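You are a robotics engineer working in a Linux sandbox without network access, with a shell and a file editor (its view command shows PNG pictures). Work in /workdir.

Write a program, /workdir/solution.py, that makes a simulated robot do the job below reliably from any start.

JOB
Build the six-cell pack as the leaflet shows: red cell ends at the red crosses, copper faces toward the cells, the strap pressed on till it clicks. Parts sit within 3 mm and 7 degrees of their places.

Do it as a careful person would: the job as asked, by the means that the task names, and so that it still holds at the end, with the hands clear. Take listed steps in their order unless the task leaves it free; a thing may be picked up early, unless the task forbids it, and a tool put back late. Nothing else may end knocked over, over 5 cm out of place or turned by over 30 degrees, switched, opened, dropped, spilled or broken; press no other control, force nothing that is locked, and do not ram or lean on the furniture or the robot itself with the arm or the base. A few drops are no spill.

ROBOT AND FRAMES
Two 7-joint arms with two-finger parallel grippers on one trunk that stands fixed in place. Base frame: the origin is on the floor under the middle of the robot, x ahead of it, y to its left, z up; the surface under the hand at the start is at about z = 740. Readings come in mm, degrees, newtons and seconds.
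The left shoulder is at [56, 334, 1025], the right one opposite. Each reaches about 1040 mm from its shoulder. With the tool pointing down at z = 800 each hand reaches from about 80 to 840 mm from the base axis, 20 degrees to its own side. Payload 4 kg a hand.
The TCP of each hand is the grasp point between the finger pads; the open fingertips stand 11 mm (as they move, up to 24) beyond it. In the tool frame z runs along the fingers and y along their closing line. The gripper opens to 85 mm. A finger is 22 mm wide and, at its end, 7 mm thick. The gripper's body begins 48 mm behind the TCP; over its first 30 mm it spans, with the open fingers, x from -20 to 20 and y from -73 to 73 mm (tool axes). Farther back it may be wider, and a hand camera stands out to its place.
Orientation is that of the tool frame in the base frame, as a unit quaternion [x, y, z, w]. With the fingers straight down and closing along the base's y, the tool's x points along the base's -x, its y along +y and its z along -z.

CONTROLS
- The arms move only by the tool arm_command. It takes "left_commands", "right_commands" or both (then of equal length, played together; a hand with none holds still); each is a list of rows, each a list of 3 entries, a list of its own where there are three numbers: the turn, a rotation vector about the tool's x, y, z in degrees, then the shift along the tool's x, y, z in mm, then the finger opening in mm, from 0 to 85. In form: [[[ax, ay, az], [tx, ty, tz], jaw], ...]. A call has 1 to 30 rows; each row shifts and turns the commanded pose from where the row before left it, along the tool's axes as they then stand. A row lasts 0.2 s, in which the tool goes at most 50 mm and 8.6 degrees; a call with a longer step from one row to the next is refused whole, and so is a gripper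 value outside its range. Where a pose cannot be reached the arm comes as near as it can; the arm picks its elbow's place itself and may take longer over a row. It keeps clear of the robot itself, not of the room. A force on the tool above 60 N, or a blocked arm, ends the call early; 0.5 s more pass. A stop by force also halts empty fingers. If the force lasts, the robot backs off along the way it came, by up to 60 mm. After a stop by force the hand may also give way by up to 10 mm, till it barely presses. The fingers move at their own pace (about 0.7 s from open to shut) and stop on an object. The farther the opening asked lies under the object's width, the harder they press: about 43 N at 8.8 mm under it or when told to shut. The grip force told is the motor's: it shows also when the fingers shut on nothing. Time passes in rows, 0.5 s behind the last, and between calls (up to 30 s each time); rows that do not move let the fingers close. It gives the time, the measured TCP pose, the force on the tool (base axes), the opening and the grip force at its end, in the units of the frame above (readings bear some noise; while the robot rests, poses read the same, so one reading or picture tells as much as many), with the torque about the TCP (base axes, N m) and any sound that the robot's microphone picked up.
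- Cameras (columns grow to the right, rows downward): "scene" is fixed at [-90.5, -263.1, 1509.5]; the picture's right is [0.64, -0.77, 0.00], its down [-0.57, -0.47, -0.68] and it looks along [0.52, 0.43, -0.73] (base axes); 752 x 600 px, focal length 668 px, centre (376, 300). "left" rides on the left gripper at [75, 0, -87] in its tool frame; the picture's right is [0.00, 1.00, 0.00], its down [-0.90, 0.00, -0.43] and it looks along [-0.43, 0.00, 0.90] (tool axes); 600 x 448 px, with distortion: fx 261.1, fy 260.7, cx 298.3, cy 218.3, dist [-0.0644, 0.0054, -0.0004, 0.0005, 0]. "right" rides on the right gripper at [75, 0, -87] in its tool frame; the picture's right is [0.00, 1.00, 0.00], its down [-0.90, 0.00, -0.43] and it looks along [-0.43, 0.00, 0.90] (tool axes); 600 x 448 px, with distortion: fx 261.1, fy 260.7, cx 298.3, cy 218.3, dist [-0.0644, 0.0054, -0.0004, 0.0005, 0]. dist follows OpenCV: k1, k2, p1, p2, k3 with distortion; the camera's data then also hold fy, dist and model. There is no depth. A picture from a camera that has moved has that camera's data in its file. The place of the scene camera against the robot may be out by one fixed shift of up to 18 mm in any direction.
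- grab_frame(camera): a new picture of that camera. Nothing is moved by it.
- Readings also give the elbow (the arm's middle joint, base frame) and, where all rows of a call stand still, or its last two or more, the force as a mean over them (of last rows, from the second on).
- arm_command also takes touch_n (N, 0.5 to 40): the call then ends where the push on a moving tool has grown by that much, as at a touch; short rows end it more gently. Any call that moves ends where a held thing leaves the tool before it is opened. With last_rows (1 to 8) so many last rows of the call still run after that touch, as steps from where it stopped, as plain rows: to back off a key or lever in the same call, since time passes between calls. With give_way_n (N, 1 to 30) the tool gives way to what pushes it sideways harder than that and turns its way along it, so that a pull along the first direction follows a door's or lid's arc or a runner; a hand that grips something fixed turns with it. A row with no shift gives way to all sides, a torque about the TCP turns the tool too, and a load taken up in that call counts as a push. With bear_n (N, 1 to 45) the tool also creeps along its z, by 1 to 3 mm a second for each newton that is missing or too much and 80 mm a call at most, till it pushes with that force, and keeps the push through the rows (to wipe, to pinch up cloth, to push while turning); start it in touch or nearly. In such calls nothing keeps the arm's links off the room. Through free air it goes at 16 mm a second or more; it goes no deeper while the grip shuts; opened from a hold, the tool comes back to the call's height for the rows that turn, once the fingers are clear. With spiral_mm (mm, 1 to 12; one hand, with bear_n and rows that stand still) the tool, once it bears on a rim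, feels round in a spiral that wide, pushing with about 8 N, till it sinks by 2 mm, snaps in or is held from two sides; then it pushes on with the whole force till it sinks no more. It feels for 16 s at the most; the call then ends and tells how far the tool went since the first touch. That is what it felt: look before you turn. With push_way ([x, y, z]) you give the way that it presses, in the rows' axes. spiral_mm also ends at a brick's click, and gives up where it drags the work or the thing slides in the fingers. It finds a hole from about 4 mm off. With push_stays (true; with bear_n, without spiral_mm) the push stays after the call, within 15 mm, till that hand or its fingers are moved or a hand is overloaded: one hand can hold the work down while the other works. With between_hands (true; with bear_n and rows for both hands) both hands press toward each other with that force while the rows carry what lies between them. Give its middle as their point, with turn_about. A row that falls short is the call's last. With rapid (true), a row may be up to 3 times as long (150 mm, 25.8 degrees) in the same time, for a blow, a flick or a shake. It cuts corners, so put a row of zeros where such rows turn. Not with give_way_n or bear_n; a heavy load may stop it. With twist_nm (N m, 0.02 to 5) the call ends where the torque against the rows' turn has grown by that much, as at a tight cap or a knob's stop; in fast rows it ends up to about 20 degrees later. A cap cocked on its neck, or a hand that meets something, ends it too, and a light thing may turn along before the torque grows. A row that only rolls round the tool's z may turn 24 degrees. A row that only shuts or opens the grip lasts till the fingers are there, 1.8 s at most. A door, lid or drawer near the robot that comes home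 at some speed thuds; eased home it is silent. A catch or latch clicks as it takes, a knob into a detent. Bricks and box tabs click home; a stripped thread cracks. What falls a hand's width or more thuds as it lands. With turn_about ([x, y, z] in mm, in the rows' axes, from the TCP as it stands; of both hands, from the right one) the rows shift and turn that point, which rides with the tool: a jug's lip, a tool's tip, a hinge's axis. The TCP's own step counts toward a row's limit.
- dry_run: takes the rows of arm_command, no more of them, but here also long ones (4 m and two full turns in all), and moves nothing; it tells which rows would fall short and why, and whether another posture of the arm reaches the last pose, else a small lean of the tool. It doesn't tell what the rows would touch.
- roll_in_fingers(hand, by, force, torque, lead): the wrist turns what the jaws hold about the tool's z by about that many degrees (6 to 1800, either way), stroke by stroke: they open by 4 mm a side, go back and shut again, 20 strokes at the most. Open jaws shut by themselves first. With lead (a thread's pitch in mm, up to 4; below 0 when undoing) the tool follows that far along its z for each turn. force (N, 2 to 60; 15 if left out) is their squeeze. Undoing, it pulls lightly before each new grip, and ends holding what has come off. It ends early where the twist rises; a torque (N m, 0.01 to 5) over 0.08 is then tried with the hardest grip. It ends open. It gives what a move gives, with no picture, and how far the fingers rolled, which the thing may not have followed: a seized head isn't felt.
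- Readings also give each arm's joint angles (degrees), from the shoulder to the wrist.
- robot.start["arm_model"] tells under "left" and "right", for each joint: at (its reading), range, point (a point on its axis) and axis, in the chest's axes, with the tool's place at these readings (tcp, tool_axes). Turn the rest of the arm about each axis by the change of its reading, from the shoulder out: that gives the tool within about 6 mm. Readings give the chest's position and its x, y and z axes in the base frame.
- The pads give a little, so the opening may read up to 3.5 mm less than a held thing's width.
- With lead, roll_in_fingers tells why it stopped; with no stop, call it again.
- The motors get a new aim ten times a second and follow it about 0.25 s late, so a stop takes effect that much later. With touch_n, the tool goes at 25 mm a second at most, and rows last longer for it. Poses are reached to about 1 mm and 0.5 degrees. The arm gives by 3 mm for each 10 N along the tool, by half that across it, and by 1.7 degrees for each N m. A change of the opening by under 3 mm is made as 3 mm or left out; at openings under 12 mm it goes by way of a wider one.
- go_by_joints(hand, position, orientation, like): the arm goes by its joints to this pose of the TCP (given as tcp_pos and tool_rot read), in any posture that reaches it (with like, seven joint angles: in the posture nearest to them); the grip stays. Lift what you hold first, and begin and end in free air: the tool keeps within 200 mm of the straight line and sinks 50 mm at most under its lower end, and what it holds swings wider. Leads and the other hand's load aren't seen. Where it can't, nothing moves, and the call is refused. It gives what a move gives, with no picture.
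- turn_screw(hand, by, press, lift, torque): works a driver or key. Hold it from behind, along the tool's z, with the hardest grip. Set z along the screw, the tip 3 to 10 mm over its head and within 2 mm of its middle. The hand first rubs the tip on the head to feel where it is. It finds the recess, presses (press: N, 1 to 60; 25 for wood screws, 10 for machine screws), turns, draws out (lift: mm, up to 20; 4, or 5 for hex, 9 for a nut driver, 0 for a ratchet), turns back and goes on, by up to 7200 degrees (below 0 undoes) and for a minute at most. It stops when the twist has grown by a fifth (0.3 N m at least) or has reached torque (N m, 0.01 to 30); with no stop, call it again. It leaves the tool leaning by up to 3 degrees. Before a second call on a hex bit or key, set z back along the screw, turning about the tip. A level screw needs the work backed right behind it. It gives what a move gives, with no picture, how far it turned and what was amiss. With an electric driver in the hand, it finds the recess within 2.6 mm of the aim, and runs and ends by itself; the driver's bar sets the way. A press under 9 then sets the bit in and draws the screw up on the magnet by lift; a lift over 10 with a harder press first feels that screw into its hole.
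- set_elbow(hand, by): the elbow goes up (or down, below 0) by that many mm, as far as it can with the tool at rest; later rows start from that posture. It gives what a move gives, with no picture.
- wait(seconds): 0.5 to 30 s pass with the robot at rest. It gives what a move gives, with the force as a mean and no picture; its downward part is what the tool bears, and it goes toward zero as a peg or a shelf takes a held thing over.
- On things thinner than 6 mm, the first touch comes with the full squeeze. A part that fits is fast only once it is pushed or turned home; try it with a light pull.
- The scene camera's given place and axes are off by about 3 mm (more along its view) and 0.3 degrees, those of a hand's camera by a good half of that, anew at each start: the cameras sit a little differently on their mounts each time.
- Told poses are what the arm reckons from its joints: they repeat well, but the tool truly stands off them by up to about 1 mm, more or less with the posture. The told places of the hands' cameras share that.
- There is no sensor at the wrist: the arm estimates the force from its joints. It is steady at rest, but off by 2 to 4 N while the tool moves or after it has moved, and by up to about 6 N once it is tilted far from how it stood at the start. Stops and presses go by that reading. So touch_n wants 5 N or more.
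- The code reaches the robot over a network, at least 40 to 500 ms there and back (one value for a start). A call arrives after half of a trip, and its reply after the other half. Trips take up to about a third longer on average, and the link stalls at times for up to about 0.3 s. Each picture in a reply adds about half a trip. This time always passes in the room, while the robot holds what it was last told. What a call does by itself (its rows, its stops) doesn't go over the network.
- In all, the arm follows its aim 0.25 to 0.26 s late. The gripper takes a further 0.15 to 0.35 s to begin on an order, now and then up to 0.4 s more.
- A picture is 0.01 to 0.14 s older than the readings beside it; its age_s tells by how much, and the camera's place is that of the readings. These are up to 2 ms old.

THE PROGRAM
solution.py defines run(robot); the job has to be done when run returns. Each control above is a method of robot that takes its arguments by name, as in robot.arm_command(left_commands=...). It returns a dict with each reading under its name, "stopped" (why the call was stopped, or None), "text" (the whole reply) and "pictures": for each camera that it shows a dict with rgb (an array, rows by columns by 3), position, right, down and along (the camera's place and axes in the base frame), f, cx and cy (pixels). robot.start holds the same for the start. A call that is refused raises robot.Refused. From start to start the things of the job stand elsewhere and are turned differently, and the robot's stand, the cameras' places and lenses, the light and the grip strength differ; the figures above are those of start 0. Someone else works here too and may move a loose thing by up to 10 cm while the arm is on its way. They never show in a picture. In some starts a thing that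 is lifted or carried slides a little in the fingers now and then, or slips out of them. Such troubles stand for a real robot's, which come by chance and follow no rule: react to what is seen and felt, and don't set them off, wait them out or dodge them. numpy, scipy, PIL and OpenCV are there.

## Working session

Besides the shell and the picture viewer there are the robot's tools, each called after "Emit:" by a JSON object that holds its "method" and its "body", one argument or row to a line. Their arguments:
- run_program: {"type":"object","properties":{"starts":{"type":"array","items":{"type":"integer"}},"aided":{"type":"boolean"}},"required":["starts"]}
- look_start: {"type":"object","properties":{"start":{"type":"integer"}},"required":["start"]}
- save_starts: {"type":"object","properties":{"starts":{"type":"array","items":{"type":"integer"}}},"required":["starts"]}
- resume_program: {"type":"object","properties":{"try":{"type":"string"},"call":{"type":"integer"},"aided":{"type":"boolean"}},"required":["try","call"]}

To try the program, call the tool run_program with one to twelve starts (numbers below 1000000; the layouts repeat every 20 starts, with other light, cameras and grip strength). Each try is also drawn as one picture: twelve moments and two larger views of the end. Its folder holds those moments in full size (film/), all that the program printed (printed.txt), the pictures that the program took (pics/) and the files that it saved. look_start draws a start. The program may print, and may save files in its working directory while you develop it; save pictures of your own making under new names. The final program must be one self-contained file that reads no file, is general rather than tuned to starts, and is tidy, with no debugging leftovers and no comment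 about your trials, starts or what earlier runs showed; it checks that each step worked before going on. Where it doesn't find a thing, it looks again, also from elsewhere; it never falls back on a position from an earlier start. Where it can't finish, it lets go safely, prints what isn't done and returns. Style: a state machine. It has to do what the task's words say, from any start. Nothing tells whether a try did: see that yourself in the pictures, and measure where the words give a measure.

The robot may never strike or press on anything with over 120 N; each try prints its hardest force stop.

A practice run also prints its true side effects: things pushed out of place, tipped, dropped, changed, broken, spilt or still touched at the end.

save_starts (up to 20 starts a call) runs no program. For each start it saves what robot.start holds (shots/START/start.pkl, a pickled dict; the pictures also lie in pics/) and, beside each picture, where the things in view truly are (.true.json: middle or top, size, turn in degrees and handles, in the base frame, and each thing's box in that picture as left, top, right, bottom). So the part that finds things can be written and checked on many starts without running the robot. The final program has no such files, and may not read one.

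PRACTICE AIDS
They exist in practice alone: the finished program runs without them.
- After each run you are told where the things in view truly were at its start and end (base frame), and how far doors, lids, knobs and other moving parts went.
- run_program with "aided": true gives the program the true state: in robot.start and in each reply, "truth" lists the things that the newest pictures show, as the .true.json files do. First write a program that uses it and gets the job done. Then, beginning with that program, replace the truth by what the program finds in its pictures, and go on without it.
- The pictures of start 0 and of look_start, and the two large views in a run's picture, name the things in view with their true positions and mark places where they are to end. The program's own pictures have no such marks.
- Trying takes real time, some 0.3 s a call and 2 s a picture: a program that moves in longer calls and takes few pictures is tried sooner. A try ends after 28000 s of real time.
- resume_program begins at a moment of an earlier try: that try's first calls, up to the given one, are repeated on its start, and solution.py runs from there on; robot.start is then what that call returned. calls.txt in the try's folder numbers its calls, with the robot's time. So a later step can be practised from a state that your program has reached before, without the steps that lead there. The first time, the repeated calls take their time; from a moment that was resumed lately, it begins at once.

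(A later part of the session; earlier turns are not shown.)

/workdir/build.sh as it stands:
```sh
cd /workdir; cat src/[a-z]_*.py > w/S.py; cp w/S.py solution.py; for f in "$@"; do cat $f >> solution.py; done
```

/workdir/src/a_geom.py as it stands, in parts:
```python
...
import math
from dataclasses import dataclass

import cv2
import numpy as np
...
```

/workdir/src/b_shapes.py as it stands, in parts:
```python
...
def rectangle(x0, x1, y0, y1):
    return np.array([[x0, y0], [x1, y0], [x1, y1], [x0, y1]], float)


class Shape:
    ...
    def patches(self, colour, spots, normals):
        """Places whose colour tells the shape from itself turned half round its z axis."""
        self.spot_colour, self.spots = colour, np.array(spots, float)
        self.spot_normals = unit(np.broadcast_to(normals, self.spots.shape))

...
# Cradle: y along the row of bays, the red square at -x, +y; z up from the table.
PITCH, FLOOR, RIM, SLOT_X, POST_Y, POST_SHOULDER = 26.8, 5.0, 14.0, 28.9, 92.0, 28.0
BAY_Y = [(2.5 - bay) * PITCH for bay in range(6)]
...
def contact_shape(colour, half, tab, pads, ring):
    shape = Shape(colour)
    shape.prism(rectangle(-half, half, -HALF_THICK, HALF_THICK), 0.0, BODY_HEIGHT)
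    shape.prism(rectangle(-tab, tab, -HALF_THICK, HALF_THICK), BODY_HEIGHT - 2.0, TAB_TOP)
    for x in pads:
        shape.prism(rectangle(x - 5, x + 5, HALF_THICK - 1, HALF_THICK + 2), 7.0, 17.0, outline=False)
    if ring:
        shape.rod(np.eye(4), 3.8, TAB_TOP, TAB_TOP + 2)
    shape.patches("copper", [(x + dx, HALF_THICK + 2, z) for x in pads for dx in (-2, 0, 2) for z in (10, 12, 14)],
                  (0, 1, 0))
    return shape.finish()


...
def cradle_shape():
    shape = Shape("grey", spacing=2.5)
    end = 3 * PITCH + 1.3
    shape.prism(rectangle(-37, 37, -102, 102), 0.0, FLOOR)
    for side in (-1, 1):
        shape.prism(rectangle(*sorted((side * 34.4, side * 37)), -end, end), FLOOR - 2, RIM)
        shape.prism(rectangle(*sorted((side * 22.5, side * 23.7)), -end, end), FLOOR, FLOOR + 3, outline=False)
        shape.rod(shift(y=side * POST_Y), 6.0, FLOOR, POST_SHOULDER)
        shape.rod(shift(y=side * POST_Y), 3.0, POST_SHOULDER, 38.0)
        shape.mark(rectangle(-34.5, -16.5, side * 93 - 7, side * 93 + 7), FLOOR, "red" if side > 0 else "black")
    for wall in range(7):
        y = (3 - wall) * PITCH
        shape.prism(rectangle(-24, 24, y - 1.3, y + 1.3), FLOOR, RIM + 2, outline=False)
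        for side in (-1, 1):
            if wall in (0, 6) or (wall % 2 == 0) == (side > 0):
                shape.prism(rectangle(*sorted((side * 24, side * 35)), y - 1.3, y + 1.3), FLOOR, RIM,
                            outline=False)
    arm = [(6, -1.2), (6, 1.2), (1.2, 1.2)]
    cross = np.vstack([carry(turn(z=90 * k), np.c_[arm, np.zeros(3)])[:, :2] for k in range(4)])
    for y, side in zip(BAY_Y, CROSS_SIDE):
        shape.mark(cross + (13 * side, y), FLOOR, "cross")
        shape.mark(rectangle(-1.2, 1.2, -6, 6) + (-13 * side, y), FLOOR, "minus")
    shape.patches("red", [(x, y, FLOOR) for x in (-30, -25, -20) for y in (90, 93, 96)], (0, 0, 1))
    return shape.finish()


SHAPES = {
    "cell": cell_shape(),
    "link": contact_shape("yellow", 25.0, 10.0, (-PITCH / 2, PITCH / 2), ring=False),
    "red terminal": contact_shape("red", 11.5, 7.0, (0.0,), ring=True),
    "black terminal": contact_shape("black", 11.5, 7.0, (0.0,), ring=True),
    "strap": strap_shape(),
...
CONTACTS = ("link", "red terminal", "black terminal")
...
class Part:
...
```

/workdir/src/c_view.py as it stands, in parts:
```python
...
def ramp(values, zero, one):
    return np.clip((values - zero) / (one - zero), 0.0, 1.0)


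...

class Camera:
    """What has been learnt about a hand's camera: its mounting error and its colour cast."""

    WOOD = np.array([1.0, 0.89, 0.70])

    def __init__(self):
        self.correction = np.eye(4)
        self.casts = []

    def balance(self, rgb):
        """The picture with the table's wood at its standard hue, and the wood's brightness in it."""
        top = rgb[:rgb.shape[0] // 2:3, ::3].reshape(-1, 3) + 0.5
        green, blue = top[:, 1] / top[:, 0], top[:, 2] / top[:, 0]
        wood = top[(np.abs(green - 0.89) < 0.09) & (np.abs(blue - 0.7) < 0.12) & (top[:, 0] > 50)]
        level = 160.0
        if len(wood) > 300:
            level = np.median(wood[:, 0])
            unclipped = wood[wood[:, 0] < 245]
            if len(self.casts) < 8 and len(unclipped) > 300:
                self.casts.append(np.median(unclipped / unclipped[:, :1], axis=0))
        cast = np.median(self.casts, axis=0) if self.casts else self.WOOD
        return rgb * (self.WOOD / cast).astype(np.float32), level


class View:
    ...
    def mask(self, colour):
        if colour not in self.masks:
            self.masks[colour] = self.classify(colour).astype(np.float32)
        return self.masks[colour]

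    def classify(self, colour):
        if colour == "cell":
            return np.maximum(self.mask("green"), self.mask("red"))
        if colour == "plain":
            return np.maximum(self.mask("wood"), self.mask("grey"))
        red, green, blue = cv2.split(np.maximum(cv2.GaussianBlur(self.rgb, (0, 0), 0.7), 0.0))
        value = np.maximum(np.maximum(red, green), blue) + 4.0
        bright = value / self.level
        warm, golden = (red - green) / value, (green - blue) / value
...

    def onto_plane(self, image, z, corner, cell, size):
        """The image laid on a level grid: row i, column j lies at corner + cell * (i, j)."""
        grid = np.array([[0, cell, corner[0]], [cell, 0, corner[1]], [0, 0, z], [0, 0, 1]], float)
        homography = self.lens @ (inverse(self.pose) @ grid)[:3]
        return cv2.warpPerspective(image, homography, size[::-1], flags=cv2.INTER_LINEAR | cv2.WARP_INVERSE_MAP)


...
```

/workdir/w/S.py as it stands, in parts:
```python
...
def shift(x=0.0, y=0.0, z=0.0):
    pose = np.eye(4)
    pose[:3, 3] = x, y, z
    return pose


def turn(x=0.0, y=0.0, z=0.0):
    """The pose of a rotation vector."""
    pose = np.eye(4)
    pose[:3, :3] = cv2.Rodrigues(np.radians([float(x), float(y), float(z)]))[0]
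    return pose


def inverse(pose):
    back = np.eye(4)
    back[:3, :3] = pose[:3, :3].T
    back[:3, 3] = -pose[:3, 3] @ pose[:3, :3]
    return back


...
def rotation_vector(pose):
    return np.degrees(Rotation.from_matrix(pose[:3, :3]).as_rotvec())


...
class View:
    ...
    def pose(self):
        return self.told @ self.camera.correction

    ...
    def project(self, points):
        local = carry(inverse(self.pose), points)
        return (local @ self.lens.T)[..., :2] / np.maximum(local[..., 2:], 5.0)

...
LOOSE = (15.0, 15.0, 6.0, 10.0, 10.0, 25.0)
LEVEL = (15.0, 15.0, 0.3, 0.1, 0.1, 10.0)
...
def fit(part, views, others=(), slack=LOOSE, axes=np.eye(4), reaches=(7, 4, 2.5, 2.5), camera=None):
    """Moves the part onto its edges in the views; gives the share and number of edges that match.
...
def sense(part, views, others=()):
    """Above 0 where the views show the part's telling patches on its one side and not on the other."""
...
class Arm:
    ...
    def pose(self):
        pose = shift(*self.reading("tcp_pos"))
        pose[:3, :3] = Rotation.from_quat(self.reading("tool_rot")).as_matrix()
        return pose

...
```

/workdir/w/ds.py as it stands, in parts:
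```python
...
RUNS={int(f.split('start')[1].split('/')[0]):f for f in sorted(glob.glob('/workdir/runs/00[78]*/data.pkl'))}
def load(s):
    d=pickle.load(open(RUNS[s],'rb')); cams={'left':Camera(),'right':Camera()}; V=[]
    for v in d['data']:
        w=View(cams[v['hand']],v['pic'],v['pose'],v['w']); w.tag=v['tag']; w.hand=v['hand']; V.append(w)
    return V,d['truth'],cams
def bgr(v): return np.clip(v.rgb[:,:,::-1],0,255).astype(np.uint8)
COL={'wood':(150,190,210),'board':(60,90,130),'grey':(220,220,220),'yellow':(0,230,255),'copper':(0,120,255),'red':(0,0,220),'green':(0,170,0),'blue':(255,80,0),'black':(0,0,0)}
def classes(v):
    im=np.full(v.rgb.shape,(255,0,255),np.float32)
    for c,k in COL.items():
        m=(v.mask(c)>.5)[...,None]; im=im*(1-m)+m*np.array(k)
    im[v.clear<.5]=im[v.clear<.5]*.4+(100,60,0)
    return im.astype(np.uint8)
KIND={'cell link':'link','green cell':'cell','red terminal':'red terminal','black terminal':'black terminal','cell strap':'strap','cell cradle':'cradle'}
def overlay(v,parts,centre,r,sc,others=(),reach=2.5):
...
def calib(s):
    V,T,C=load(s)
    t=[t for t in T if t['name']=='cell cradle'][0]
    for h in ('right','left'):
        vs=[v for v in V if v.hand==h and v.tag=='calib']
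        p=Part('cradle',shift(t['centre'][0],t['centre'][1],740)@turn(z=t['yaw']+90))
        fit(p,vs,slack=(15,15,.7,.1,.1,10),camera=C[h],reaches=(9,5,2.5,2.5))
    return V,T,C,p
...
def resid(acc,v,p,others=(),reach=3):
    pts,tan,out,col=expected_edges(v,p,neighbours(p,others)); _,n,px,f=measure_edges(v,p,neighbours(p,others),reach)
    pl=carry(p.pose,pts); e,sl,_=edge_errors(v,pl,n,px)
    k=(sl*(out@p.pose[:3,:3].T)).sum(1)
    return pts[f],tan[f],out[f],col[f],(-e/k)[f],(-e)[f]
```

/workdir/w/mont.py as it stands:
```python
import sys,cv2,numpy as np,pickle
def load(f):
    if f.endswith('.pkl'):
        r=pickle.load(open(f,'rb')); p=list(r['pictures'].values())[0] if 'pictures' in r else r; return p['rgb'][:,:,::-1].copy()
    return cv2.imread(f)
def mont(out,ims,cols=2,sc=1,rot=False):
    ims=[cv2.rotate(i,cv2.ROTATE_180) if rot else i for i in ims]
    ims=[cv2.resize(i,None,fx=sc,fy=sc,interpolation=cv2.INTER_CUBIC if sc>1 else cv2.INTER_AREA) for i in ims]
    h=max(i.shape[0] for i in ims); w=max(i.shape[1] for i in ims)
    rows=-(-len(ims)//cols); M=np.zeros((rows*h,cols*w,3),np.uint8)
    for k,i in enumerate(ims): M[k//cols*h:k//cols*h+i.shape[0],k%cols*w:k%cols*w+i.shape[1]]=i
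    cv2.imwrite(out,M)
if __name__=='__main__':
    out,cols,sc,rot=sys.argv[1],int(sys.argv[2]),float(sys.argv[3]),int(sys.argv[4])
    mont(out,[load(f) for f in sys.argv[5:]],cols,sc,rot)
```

```bash
cd /workdir && python - <<'E'
s=open('/workdir/src/b_shapes.py').read()
s=s.replace('26.8, 5.0, 14.0, 28.9','26.8, 5.0, 14.6, 28.9')
s=s.replace('rectangle(-34.5, -16.5, side * 93 - 7, side * 93 + 7)','rectangle(-34.3, -16.3, side * 93.2 - 7, side * 93.2 + 7)')
s=s.replace('end = 3 * PITCH + 1.3\n','end = 3 * PITCH + 1.8\n').replace('rectangle(-37, 37, -102, 102)','rectangle(-36.8, 36.8, -102, 102)').replace('(side * 34.4, side * 37)','(side * 34.4, side * 36.8)')
open('/workdir/src/b_shapes.py','w').write(s)
E
bash build.sh; cd w; cat >> ds.py <<'E'
def truth_part(t):
    k=KIND[t['name']]; c=t['centre']; sh=SHAPES[k]
    if k=='cell': R=turn(z=t['yaw']+90)
    elif k=='cradle': R=turn(z=t['yaw']+90)
    else: R=turn(z=t['yaw'])
    return Part(k,shift(*c)@R@shift(*-sh.centre))
E
cat > t4.py <<'E'
from ds import *
np.set_printoptions(suppress=True,precision=2,linewidth=150)
acc=collections.defaultdict(list); ims=[]
for s in list(RUNS)[:7]:
    V,T,C,cr=calib(s)
    P=[(t,truth_part(t)) for t in T if t['name'] in KIND and (t['tilt']==0 or t['name']=='green cell')]
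    O=[p for t,p in P]
    for t,p in P:
        if p.kind=='cradle': continue
        vs=[v for v in V if v.tag==(t['name'],tuple(t['centre']))] if p.kind!='cell' else [v for v in V if v.tag=='calib' and v.hand=='right'][:3]
        if not vs: continue
        p0=p.pose.copy(); c0=p.centre
        q=fit(p,vs,O); 
        if p.kind!='cell' or s==12: print(s,p.kind,t['centre'],len(vs),np.round(q,2),p.centre-c0,rotation_vector(p.pose@inverse(p0)),round(sense(p,vs,O),2))
        fit(p,vs,O)
        if len(ims)<20 and s in(12,8) and p.kind!='cell': ims.append(overlay(vs[0],[p],p.centre,45,4.5,O))
        for v in vs:
          q=Part(p.kind,p.pose.copy()); fit(q,[v],O,slack=(1,1,.1,.1,.1,.1),reaches=(2.5,2.5))
          for pt,tn,o,c,mm,px in zip(*resid(acc,v,q,O)):
            ax=np.argmax(abs(tn))
            if p.kind in CONTACTS: key=(p.kind,'xyz'[ax],round(abs(pt[0])/3)*3 if ax else 0,round(pt[2]/12)*12 if ax<2 else 0, 'xyz'[np.argmax(abs(o))])
            elif p.kind=='strap': key=(p.kind,'xyz'[ax],round(pt[2]/5)*5,'xyz'[np.argmax(abs(o))])
            else: key=(p.kind,'side' if ax==0 else 'end%d'%np.sign(pt[0]))
            acc[key].append(mm)
for k in sorted(acc,key=str):
    a=np.array(acc[k])
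    if len(a)>30: print(k,len(a),np.median(a).round(2),a.std().round(2))
mont('m.png',ims,5)
E
python t4.py
```

```text
12 cell [440.0, 46.0, 759.0] 3 [0.67 8.  ] [-0.53  1.83  0.23] [-0.4   4.86 -0.48] 0.0
12 cell [442.0, 0.0, 759.0] 3 [ 0.65 13.  ] [-1.13  0.49  0.3 ] [-0.13  1.76  1.76] 0.0
12 cell [444.0, -46.0, 759.0] 3 [ 0.5 13. ] [-1.3  -0.    0.54] [0.01 0.99 0.58] 0.0
12 cell [445.0, -92.0, 759.0] 3 [ 0.72 23.  ] [-0.55 -0.09  0.63] [ 0.45  0.92 -0.34] 0.84
12 cell [447.0, -138.0, 759.0] 3 [ 0.83 35.  ] [-0.89 -0.22  0.77] [ 0.78  0.56 -0.3 ] 0.84
12 cell [449.0, -181.0, 759.0] 3 [ 0.7 23. ] [-1.34  0.77  1.05] [-0.43 -0.    0.15] 0.14
12 link [371.0, 158.0, 758.0] 2 [  0.83 133.  ] [ 1.09  0.25 -0.17] [-0.92  0.02 -0.7 ] 0.3
12 link [518.0, 80.0, 758.0] 2 [  0.86 147.  ] [-0.05  0.07 -0.39] [0.76 0.1  0.33] 0.34
12 link [631.0, 128.0, 758.0] 2 [  0.9 149. ] [ 0.52  0.25 -0.44] [-0.23 -1.98  0.04] 0.78
12 link [318.0, -276.0, 758.0] 1 [ 1. 79.] [ 1.27 -1.91 -3.67] [-1.01 -0.36 -0.41] 0.22
12 red terminal [501.0, 14.0, 759.0] 2 [ 0.85 89.  ] [ 0.89 -0.01  0.12] [-0.36 -1.14  0.61] 0.47
12 black terminal [304.0, -156.0, 759.0] 2 [ 0.57 92.  ] [ 0.37  0.2  -0.4 ] [ 1.68 -0.36  2.17] 0.56
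12 strap [355.0, 6.0, 749.0] 2 [  0.98 573.  ] [-1.46  1.25  4.02] [ -1.28 -13.84  -0.29] -0.0
8 link [363.0, 244.0, 758.0] 2 [  0.9 216. ] [-0.24 -1.7   0.5 ] [-0.26 -0.85  0.03] 0.5
8 link [312.0, 124.0, 758.0] 2 [  0.78 124.  ] [ 0.04 -1.05  0.18] [-2.05 -0.72 -0.43] 0.47
8 link [503.0, 150.0, 758.0] 2 [ 0.63 92.  ] [-0.53 -1.08  0.13] [ 0.67 -1.24  1.04] 0.34
8 link [607.0, -138.0, 758.0] 2 [  0.99 173.  ] [0.43 0.15 0.93] [ 0.01 -2.21  0.19] 0.7
8 red terminal [319.0, 53.0, 759.0] 2 [ 0.85 92.  ] [-0.62 -0.93  1.23] [-0.75 -1.05 -3.59] 0.73
8 black terminal [356.0, -104.0, 759.0] 2 [ 0.58 74.  ] [ 0.09  0.24 -0.02] [-1.12 -0.83 -1.64] 0.65
8 strap [370.0, 36.0, 749.0] 2 [  0.95 480.  ] [-0.98 -1.15  0.39] [ -0.32 -10.31   0.27] 0.0
13 link [465.0, 134.0, 758.0] 2 [  0.78 127.  ] [-0.32  1.33 -0.22] [-2.11  0.37 -0.73] 0.53
13 link [327.0, 192.0, 758.0] 2 [  0.79 128.  ] [-0.92  0.9  -0.71] [ 0.05 -1.79 -1.24] 0.38
13 link [623.0, 235.0, 758.0] 2 [  0.75 107.  ] [-0.21  1.21 -0.31] [1.82 0.42 0.79] 0.1
13 link [329.0, -243.0, 758.0] 2 [  0.94 148.  ] [-0.64 -0.48  0.51] [-1.29 -1.33 -0.87] 0.42
13 red terminal [537.0, -296.0, 759.0] 2 [  0.93 120.  ] [-0.96 -0.82  0.27] [-0.67 -0.93 -1.27] 0.32
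13 black terminal [264.0, -168.0, 759.0] 1 [ 0.62 33.  ] [ 2.65  2.27 -3.88] [ 1.41 -1.34 -4.74] 0.33
13 strap [263.0, 5.0, 749.0] 2 [  0.97 643.  ] [-3.29  1.29  5.8 ] [ -2.   -17.17   0.13] 0.0
17 link [311.0, -42.0, 758.0] 2 [  0.79 116.  ] [-0.44 -0.48  0.78] [-0.2  -1.76  0.31] -0.01
17 link [295.0, 113.0, 758.0] 2 [  0.99 217.  ] [-2.37  0.27  1.6 ] [ 0.13 -1.38 -0.24] 0.41
17 link [379.0, 71.0, 758.0] 2 [  0.83 131.  ] [-2.42 -0.2   0.57] [-1.46  0.11 -0.25] 0.48
17 link [635.0, 75.0, 758.0] 2 [  0.98 172.  ] [-2.58 -0.44  0.32] [-0.19 -1.14 -0.51] 0.5
17 red terminal [516.0, 77.0, 759.0] 2 [ 0.94 98.  ] [-2.52 -0.9   1.24] [-0.82 -0.84  0.21] 0.19
17 black terminal [639.0, -101.0, 759.0] 2 [ 0.49 78.  ] [-0.92  1.62  3.34] [ 3.23  1.54 18.19] -0.23
17 strap [379.0, -100.0, 749.0] 2 [  0.98 497.  ] [-2.24 -0.03  4.3 ] [  0.22 -10.15   0.24] -0.0
18 link [372.0, 232.0, 758.0] 2 [  0.75 115.  ] [ 2.76 -0.47 -0.15] [-1.5  -0.56 -0.92] 0.18
18 link [495.0, 130.0, 758.0] 2 [  0.88 139.  ] [ 2.18 -0.35 -0.21] [ 0.81 -1.87 -0.29] 0.21
18 link [532.0, -317.0, 758.0] 2 [  1. 230.] [0.01 0.48 0.74] [-2.32 -0.14 -0.47] 0.31
18 red terminal [238.0, -50.0, 759.0] 2 [  0.88 106.  ] [0.03 0.41 1.03] [ 0.05 -0.54  2.34] 0.41
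18 black terminal [482.0, -273.0, 759.0] 2 [ 0.76 80.  ] [1.12 0.27 0.26] [-0.01 -0.21  1.66] 0.19
18 strap [279.0, 86.0, 749.0] 2 [  0.98 512.  ] [ 2.24 -0.04  2.48] [ 1.65 -3.77 -0.18] 0.0
2 link [293.0, 175.0, 758.0] 2 [  0.79 124.  ] [ 0.19 -0.97 -1.22] [ 1.19 -0.74  0.25] 0.28
2 link [479.0, 135.0, 758.0] 2 [  0.79 132.  ] [ 0.   -0.54 -0.22] [-1.15 -0.98  0.41] 0.33
2 link [369.0, 209.0, 758.0] 2 [  0.87 135.  ] [-0.63 -1.36 -1.  ] [ 0.79 -1.89  0.41] 0.42
2 link [488.0, -277.0, 758.0] 2 [  0.79 121.  ] [-0.16 -0.6   0.08] [ 0.82 -0.31  0.51] 0.18
2 red terminal [575.0, -38.0, 759.0] 2 [  0.85 122.  ] [ 0.23 -0.79  0.68] [1.61 0.16 2.72] 0.59
2 black terminal [251.0, -6.0, 759.0] 2 [  0.83 102.  ] [ 0.35 -1.11  0.94] [-0.4  -0.56 -2.29] 0.44
2 strap [326.0, -22.0, 749.0] 2 [  0.99 498.  ] [-1.75 -0.71  3.75] [ 0.59 -8.99  0.34] 0.0
5 link [359.0, 218.0, 758.0] 2 [  0.99 155.  ] [-0.4   0.17 -0.08] [ 0.7  -1.24 -0.3 ] 0.43
5 link [660.0, 226.0, 758.0] 2 [  0.79 115.  ] [ 1.39  1.   -0.79] [0.23 1.3  0.24] -0.02
5 link [431.0, 175.0, 758.0] 2 [  0.89 139.  ] [ 0.33  0.56 -0.07] [ 0.73 -1.45 -0.05] 0.49
5 link [528.0, -109.0, 766.0] 2 [  0.98 168.  ] [-1.05  0.85 -0.34] [-0.94 -0.33  0.19] 0.73
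5 red terminal [653.0, -79.0, 759.0] 2 [  0.84 127.  ] [-1.01  1.31 -0.16] [ 0.99 -1.67  3.14] 0.23
5 black terminal [675.0, 73.0, 759.0] 2 [ 0.58 74.  ] [-0.29  0.78 -0.41] [ 0.74  0.43 13.8 ] 0.38
5 strap [381.0, 28.0, 749.0] 2 [  0.97 415.  ] [-2.91  1.35  5.22] [ -2.61 -12.17  -0.04] 0.0
```

View /workdir/w/m.png

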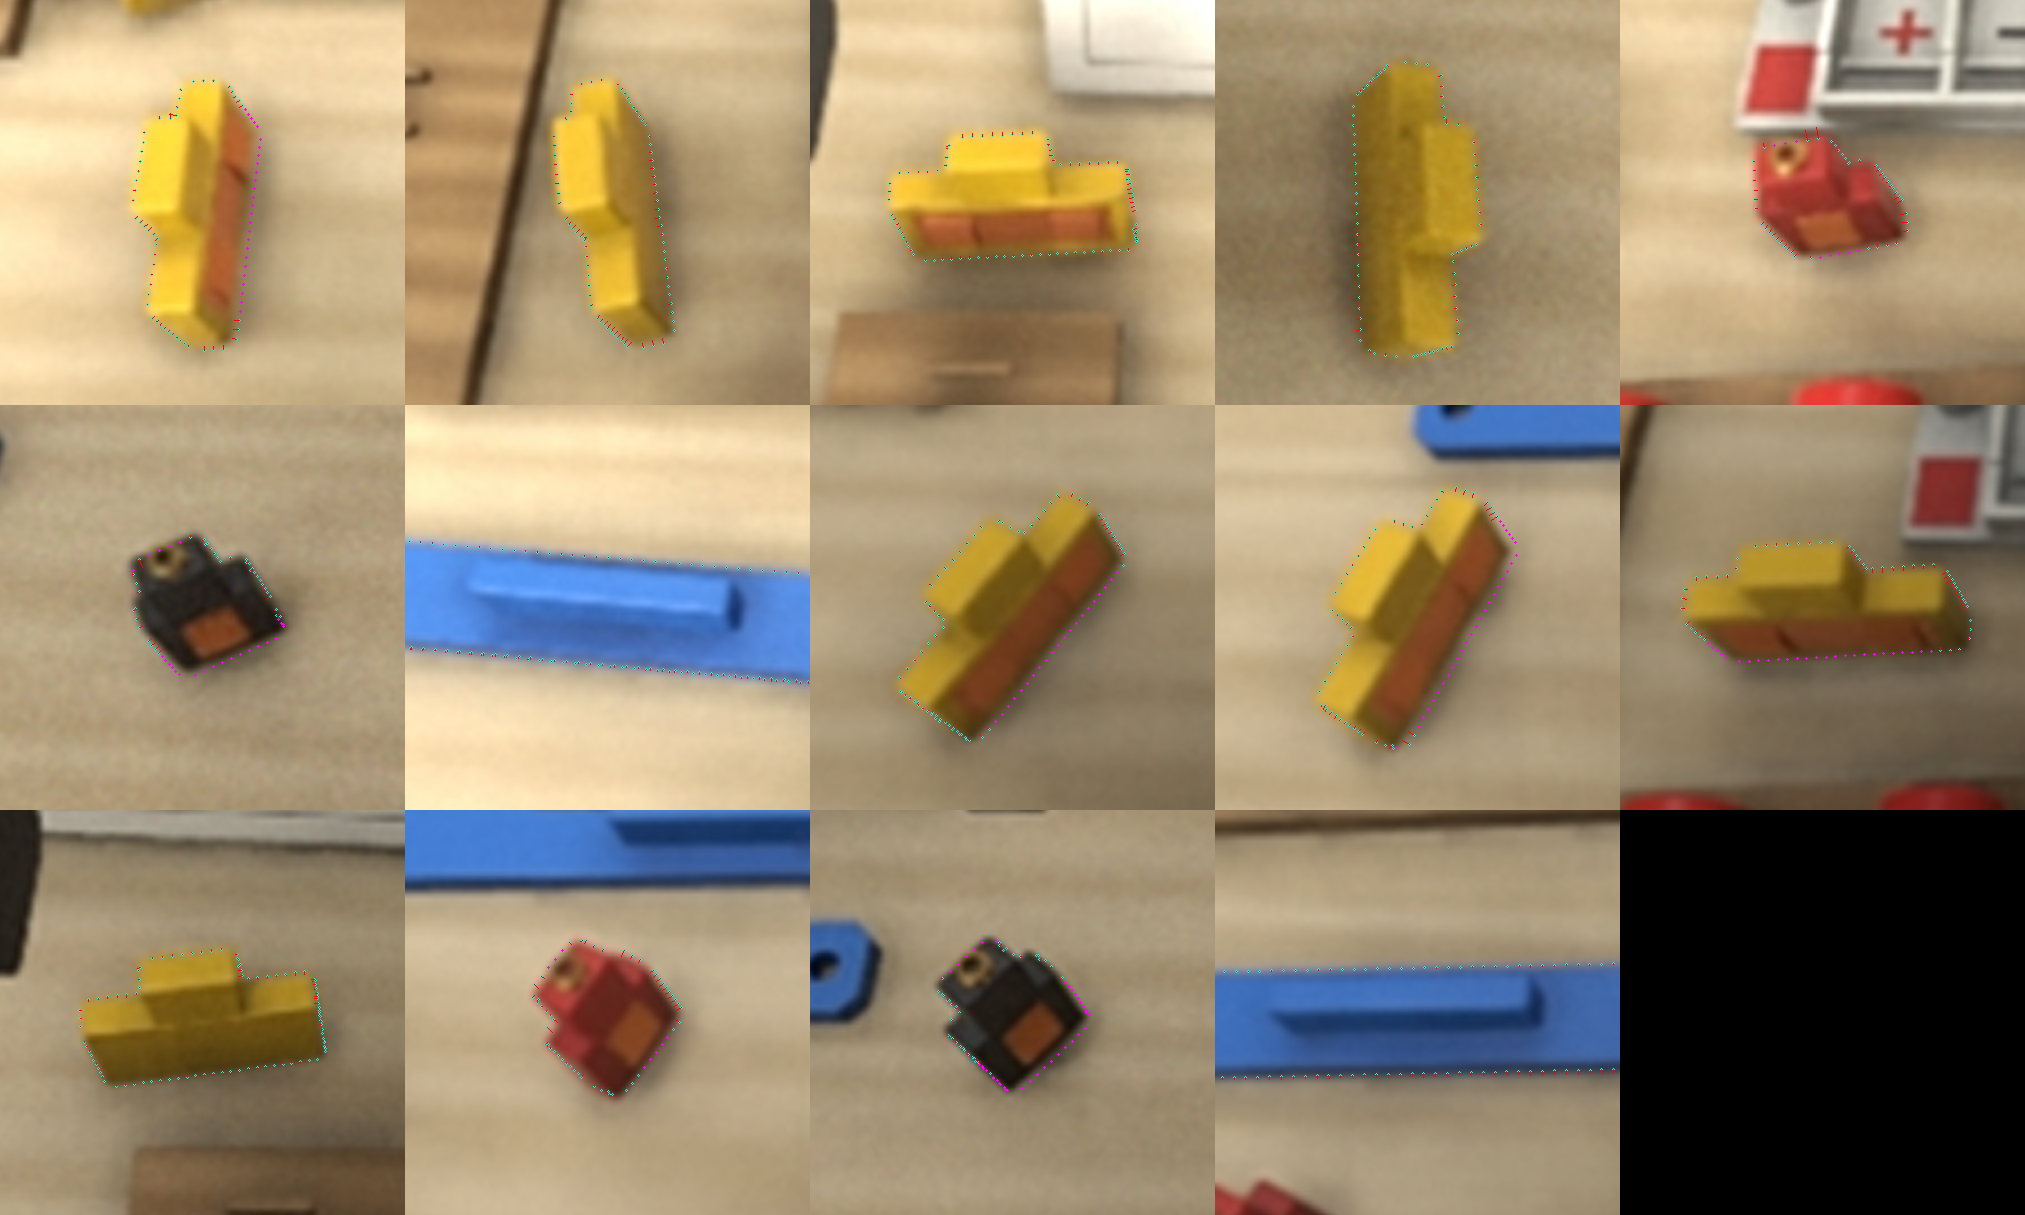

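```bash
cd /workdir/w && cat > t5.py <<'E'
from ds import *
ims=[]
def crop(v,im,c,r=40,sc=3):
    u=v.project(np.array([c],float))[0]; M=np.array([[-sc,0,sc*(u[0]+r)],[0,-sc,sc*(u[1]+r)]])
    return cv2.warpAffine(im,M,(int(2*r*sc),int(2*r*sc)),flags=cv2.INTER_LINEAR)
for s,cs in ((17,[(311,-42),(639,-101)]),(5,[(660,226),(675,73)]),(13,[(623,235),(264,-168)]),(12,[(304,-156)]),(8,[(356,-104)]),(6,[(656,-197)]),(18,[(482,-273)])):
    V,T,C=load(s)
    for c in cs:
        for v in V:
            if type(v.tag)==tuple and v.tag[1][:2]==c:
                ims+=[crop(v,bgr(v),v.tag[1]),crop(v,classes(v),v.tag[1])]
mont('m.png',ims,8)
E
python t5.py
```

```text
(no output)
```

View /workdir/w/m.png

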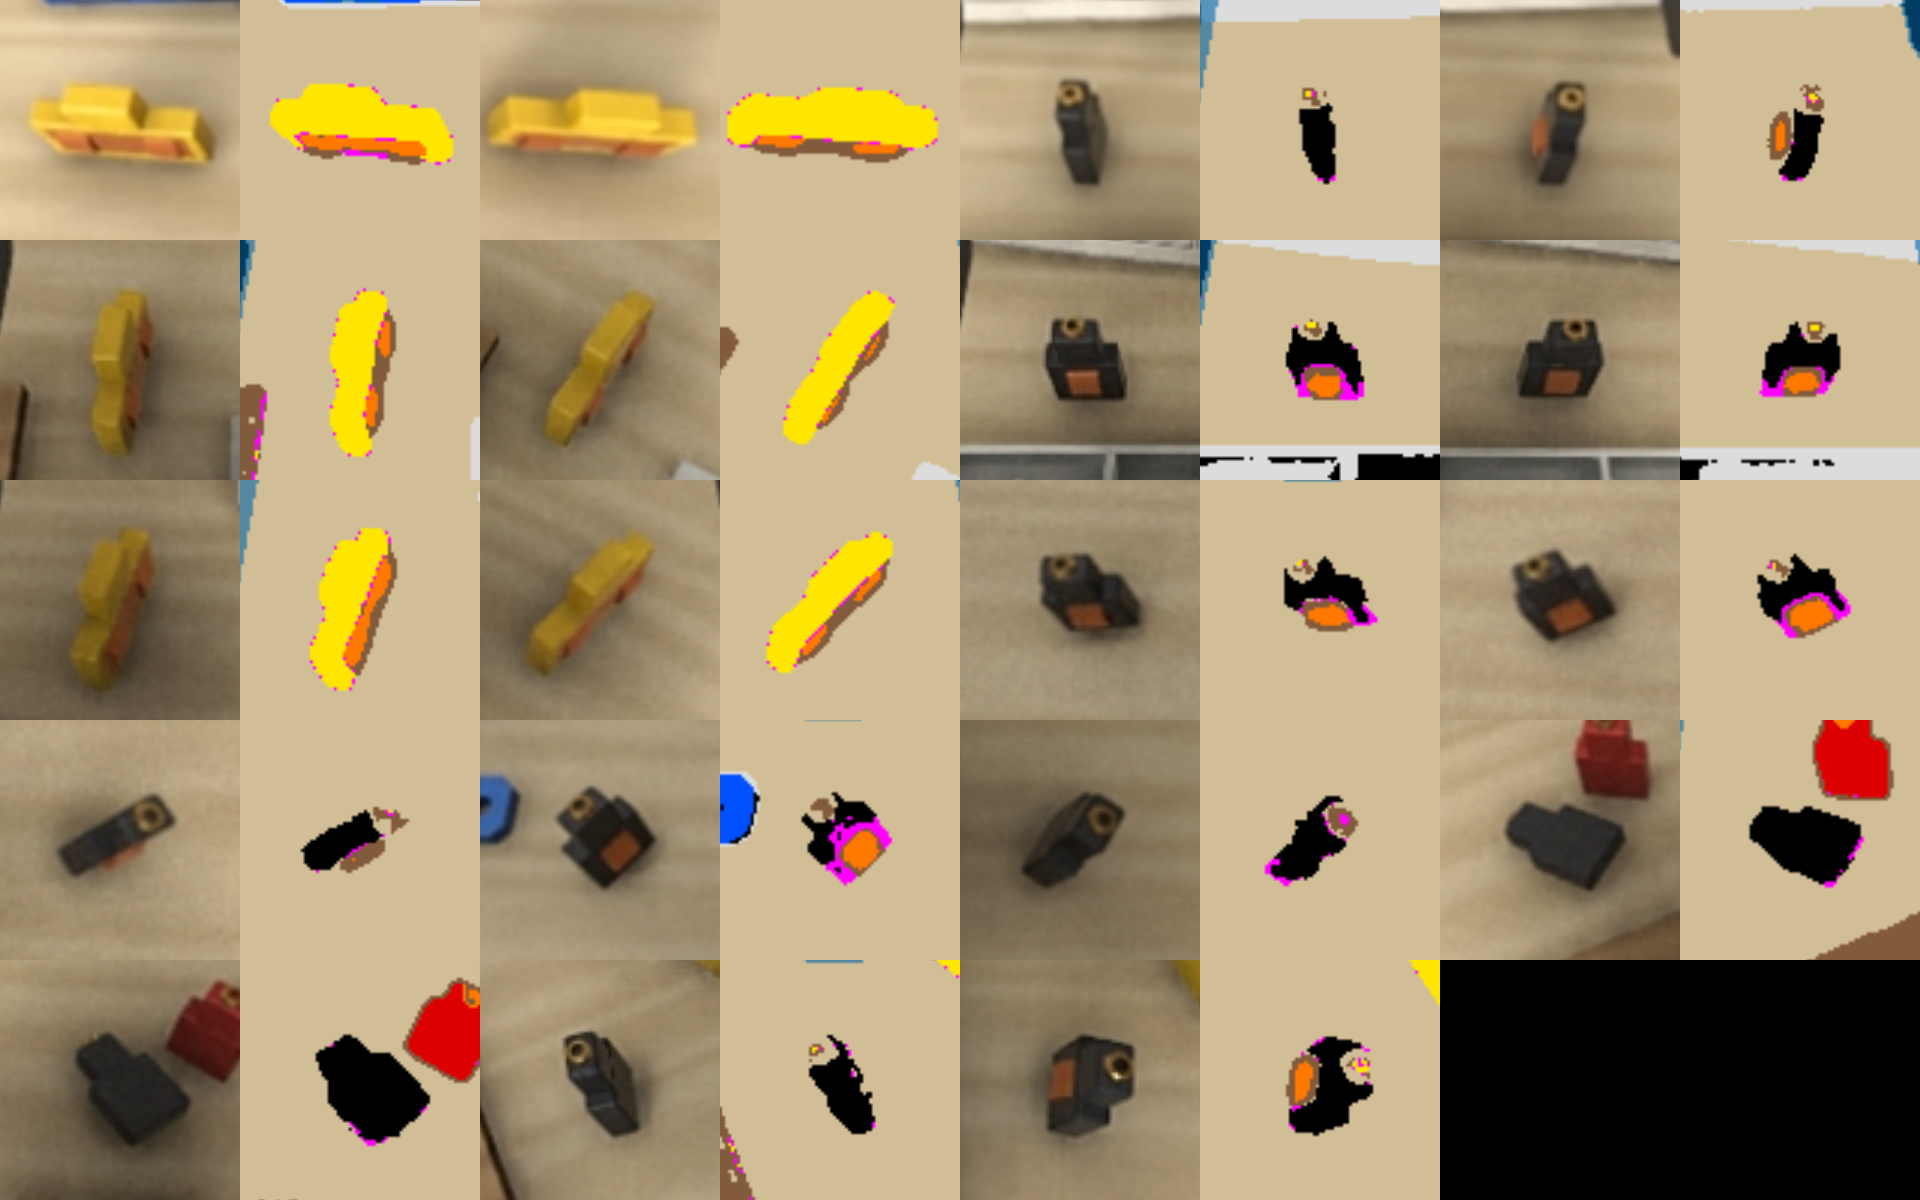

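```bash
cd /workdir && python - <<'E'
s=open('/workdir/src/c_view.py').read()
a=s.index('    def classify(self, colour):'); b=s.index('    def onto_plane')
s=s[:a]+'''    @cached_property
    def tints(self):
        """Brightness against the table's, red over green, and green over blue."""
        red, green, blue = cv2.split(np.maximum(cv2.GaussianBlur(self.rgb, (0, 0), 0.7), 0.0))
        value = np.maximum(np.maximum(red, green), blue) + 4.0
        return value / np.float32(self.level), (red - green) / value, (green - blue) / value

    def classify(self, colour):
        if colour in BLENDS:
            blend = np.max([self.mask(name) for name in BLENDS[colour]], axis=0)
            return cv2.morphologyEx(blend, cv2.MORPH_CLOSE, DISC)
        return COLOURS[colour](*self.tints)

'''+s[b:]
s=s.replace('''class Camera:''','''COLOURS = {
    "yellow": lambda bright, warm, golden:
        ramp(golden, 0.30, 0.42) * ramp(warm, 0.40, 0.32) * ramp(warm, -0.02, 0.04),
    "copper": lambda bright, warm, golden:
        ramp(warm, 0.30, 0.38) * ramp(golden, 0.12, 0.19) * ramp(bright, 0.2, 0.35),
    "coppery": lambda bright, warm, golden: ramp(warm, 0.22, 0.34) * ramp(golden, 0.08, 0.17),
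    "red": lambda bright, warm, golden:
        ramp(warm - golden, 0.17, 0.33) * ramp(golden, 0.22, 0.14) * ramp(bright, 0.15, 0.25),
    "cross": lambda bright, warm, golden: ramp(warm - golden, 0.03, 0.3),
    "minus": lambda bright, warm, golden: ramp(cv2.GaussianBlur(bright, (0, 0), 5.0) / bright, 1.0, 1.6),
    "green": lambda bright, warm, golden: ramp(-warm, 0.08, 0.24) * ramp(golden, 0.0, 0.1),
    "blue": lambda bright, warm, golden:
        ramp(-warm - golden, 0.06, 0.26) * ramp(-golden, 0.0, 0.1) * ramp(bright, 0.15, 0.25),
    "dark": lambda bright, warm, golden: ramp(bright, 0.68, 0.34),
    "black": lambda bright, warm, golden:
        ramp(bright, 0.62, 0.36) * ramp(np.abs(warm) + np.abs(golden), 0.36, 0.24),
    "grey": lambda bright, warm, golden:
        ramp(np.abs(warm) + np.abs(golden), 0.22, 0.14) * ramp(bright, 0.25, 0.4),
    "wood": lambda bright, warm, golden:
        ramp(warm + golden, 0.13, 0.2) * ramp(warm, -0.03, -0.01) * ramp(warm, 0.42, 0.35)
        * ramp(golden, 0.05, 0.1) * ramp(golden, 0.38, 0.31) * ramp(bright, 0.25, 0.38),
    "brown": lambda bright, warm, golden: ramp(warm, 0.13, 0.23),
}
BLENDS = {"link": ("yellow", "copper"), "red terminal": ("red", "copper"), "black terminal": ("dark", "copper"),
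          "cell": ("green", "red")}
DISC = cv2.getStructuringElement(cv2.MORPH_ELLIPSE, (7, 7))


class Camera:''')
open('/workdir/src/c_view.py','w').write(s)
s=open('/workdir/src/a_geom.py').read()
s=s.replace('from dataclasses import dataclass\n','from dataclasses import dataclass\nfrom functools import cached_property\n')
open('/workdir/src/a_geom.py','w').write(s)
s=open('/workdir/src/b_shapes.py').read()
s=s.replace('contact_shape("yellow"','contact_shape("link"').replace('contact_shape("red"','contact_shape("red terminal"').replace('contact_shape("black"','contact_shape("black terminal"').replace('patches("copper"','patches("coppery"')
s=s.replace('else "black")','else "dark")')
open('/workdir/src/b_shapes.py','w').write(s)
E
bash build.sh; cd w; sed -i "s/'board':(60,90,130),//" ds.py
python - <<'E'
s=open('t4.py').read()
s=s.replace("q=fit(p,vs,O); ","q=fit(p,vs,O,slack=LEVEL if p.kind=='strap' else LOOSE); ").replace("        fit(p,vs,O)\n","        O2=[o for o in O if o is not p]\n").replace("fit(q,[v],O,","fit(q,[v],O2,").replace("resid(acc,v,q,O)","resid(acc,v,q,O2)")
s=s.replace("if p.kind!='cell' or s==12:","if p.kind=='black terminal' or p.kind!='cell' and (q[0]<.85 or (p.kind!='strap' and sense(p,vs,O)<.25)):")
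open('t4.py','w').write(s)
E
python t4.py
```

```text
12 link [318.0, -276.0, 758.0] 1 [ 1. 79.] [ 1.26 -1.89 -3.6 ] [-0.99 -0.38 -0.46] 0.2
12 black terminal [304.0, -156.0, 759.0] 2 [  1. 158.] [ 0.5  -0.06  0.5 ] [ 0.36 -1.03  2.16] 0.63
8 black terminal [356.0, -104.0, 759.0] 2 [  1. 127.] [0.02 0.44 0.48] [-0.51 -0.8  -1.71] 0.66
13 link [465.0, 134.0, 758.0] 2 [  0.84 136.  ] [-0.29  1.67  1.13] [-1.66  0.37 -0.97] 0.72
13 link [623.0, 235.0, 758.0] 2 [  0.94 133.  ] [-0.6   1.1   0.61] [ 2.1  -0.66  0.73] 0.19
13 red terminal [537.0, -296.0, 759.0] 2 [  0.98 127.  ] [-0.96 -0.81  0.1 ] [-0.76 -0.97 -1.26] 0.2
13 black terminal [264.0, -168.0, 759.0] 1 [ 0.92 49.  ] [ 2.32  1.87 -3.95] [ 0.24 -1.66 -3.37] 0.37
17 link [311.0, -42.0, 758.0] 2 [  0.82 120.  ] [-0.35 -0.6   1.62] [ 0.34 -3.22 -0.12] 0.23
17 red terminal [516.0, 77.0, 759.0] 2 [  0.98 102.  ] [-2.53 -0.91  1.16] [-0.85 -0.95  0.17] -0.03
17 black terminal [639.0, -101.0, 759.0] 2 [ 0.87 88.  ] [-0.17 -0.67  0.26] [-0.12 -0.47  0.01] 0.05
17 strap [379.0, -100.0, 749.0] 2 [  0.77 345.  ] [-0.3   0.11  1.15] [ 0.01 -0.01  0.24] 0.0
18 link [372.0, 232.0, 758.0] 2 [  0.81 124.  ] [ 2.65 -0.28  0.74] [-0.77 -0.17 -0.81] 0.45
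18 link [495.0, 130.0, 758.0] 2 [  0.89 140.  ] [ 2.17 -0.36 -0.2 ] [ 0.86 -1.89 -0.27] 0.21
18 black terminal [482.0, -273.0, 759.0] 2 [  0.98 103.  ] [1.06 0.18 0.46] [-0.48 -0.    0.61] 0.41
2 black terminal [251.0, -6.0, 759.0] 2 [  0.98 120.  ] [ 0.38 -1.08  0.56] [-0.09 -0.73 -1.99] 0.43
5 link [660.0, 226.0, 758.0] 2 [  0.93 139.  ] [ 1.38  1.06 -0.41] [0.72 0.72 0.35] 0.07
5 red terminal [653.0, -79.0, 759.0] 2 [  0.96 144.  ] [-0.98  1.29  0.16] [ 1.12 -1.61  3.06] -0.04
5 black terminal [675.0, 73.0, 759.0] 2 [  1. 107.] [0.3  1.16 0.41] [ 0.14 -1.8   1.32] 1.12
('black terminal', 'x', 0, 0, 'y') 122 -0.08 0.54
('black terminal', 'x', 0, 24, 'y') 48 -0.07 0.4
('black terminal', 'x', 0, 36, 'y') 81 -0.1 0.69
('black terminal', 'y', 12, 0, 'x') 41 -0.2 0.19
('black terminal', 'y', 6, 36, 'x') 44 -0.17 0.16
('black terminal', 'z', 12, 0, 'x') 148 -0.29 0.26
('black terminal', 'z', 12, 0, 'y') 154 -0.09 0.31
('black terminal', 'z', 6, 0, 'x') 43 -0.22 0.18
('black terminal', 'z', 6, 0, 'y') 59 -0.28 0.3
('cell', 'end-1') 48 -0.47 0.26
('cell', 'end1') 812 0.0 0.3
('cell', 'side') 922 -0.02 0.33
('link', 'x', 0, 0, 'y') 1212 -0.15 0.57
('link', 'x', 0, 24, 'y') 737 -0.3 0.45
('link', 'x', 0, 36, 'y') 429 0.09 0.44
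('link', 'y', 24, 0, 'x') 158 -0.16 0.34
('link', 'y', 24, 24, 'x') 195 -0.62 0.44
('link', 'y', 9, 36, 'x') 108 -0.1 0.32
('link', 'z', 24, 0, 'x') 672 -0.3 0.41
('link', 'z', 24, 0, 'y') 553 -0.2 0.44
('link', 'z', 9, 0, 'x') 199 -0.18 0.36
('link', 'z', 9, 0, 'y') 170 -0.07 0.26
('red terminal', 'x', 0, 0, 'y') 138 -0.15 0.43
('red terminal', 'x', 0, 24, 'y') 54 0.0 0.52
('red terminal', 'x', 0, 36, 'y') 92 -0.05 0.58
('red terminal', 'y', 12, 0, 'x') 44 -0.16 0.23
('red terminal', 'y', 12, 24, 'x') 31 -0.21 0.31
('red terminal', 'y', 6, 36, 'x') 46 -0.14 0.18
('red terminal', 'z', 12, 0, 'x') 144 -0.17 0.3
('red terminal', 'z', 12, 0, 'y') 185 -0.06 0.3
('red terminal', 'z', 6, 0, 'x') 43 -0.15 0.25
('red terminal', 'z', 6, 0, 'y') 75 -0.13 0.44
('strap', 'x', 0, 'x') 32 0.82 0.31
('strap', 'x', 0, 'y') 1140 0.32 0.25
('strap', 'x', 20, 'y') 80 0.44 0.45
('strap', 'x', 5, 'x') 72 1.12 0.68
('strap', 'x', 5, 'y') 1346 0.37 0.18
('strap', 'y', 0, 'x') 52 0.16 0.13
('strap', 'y', 5, 'x') 112 0.81 1.0
```

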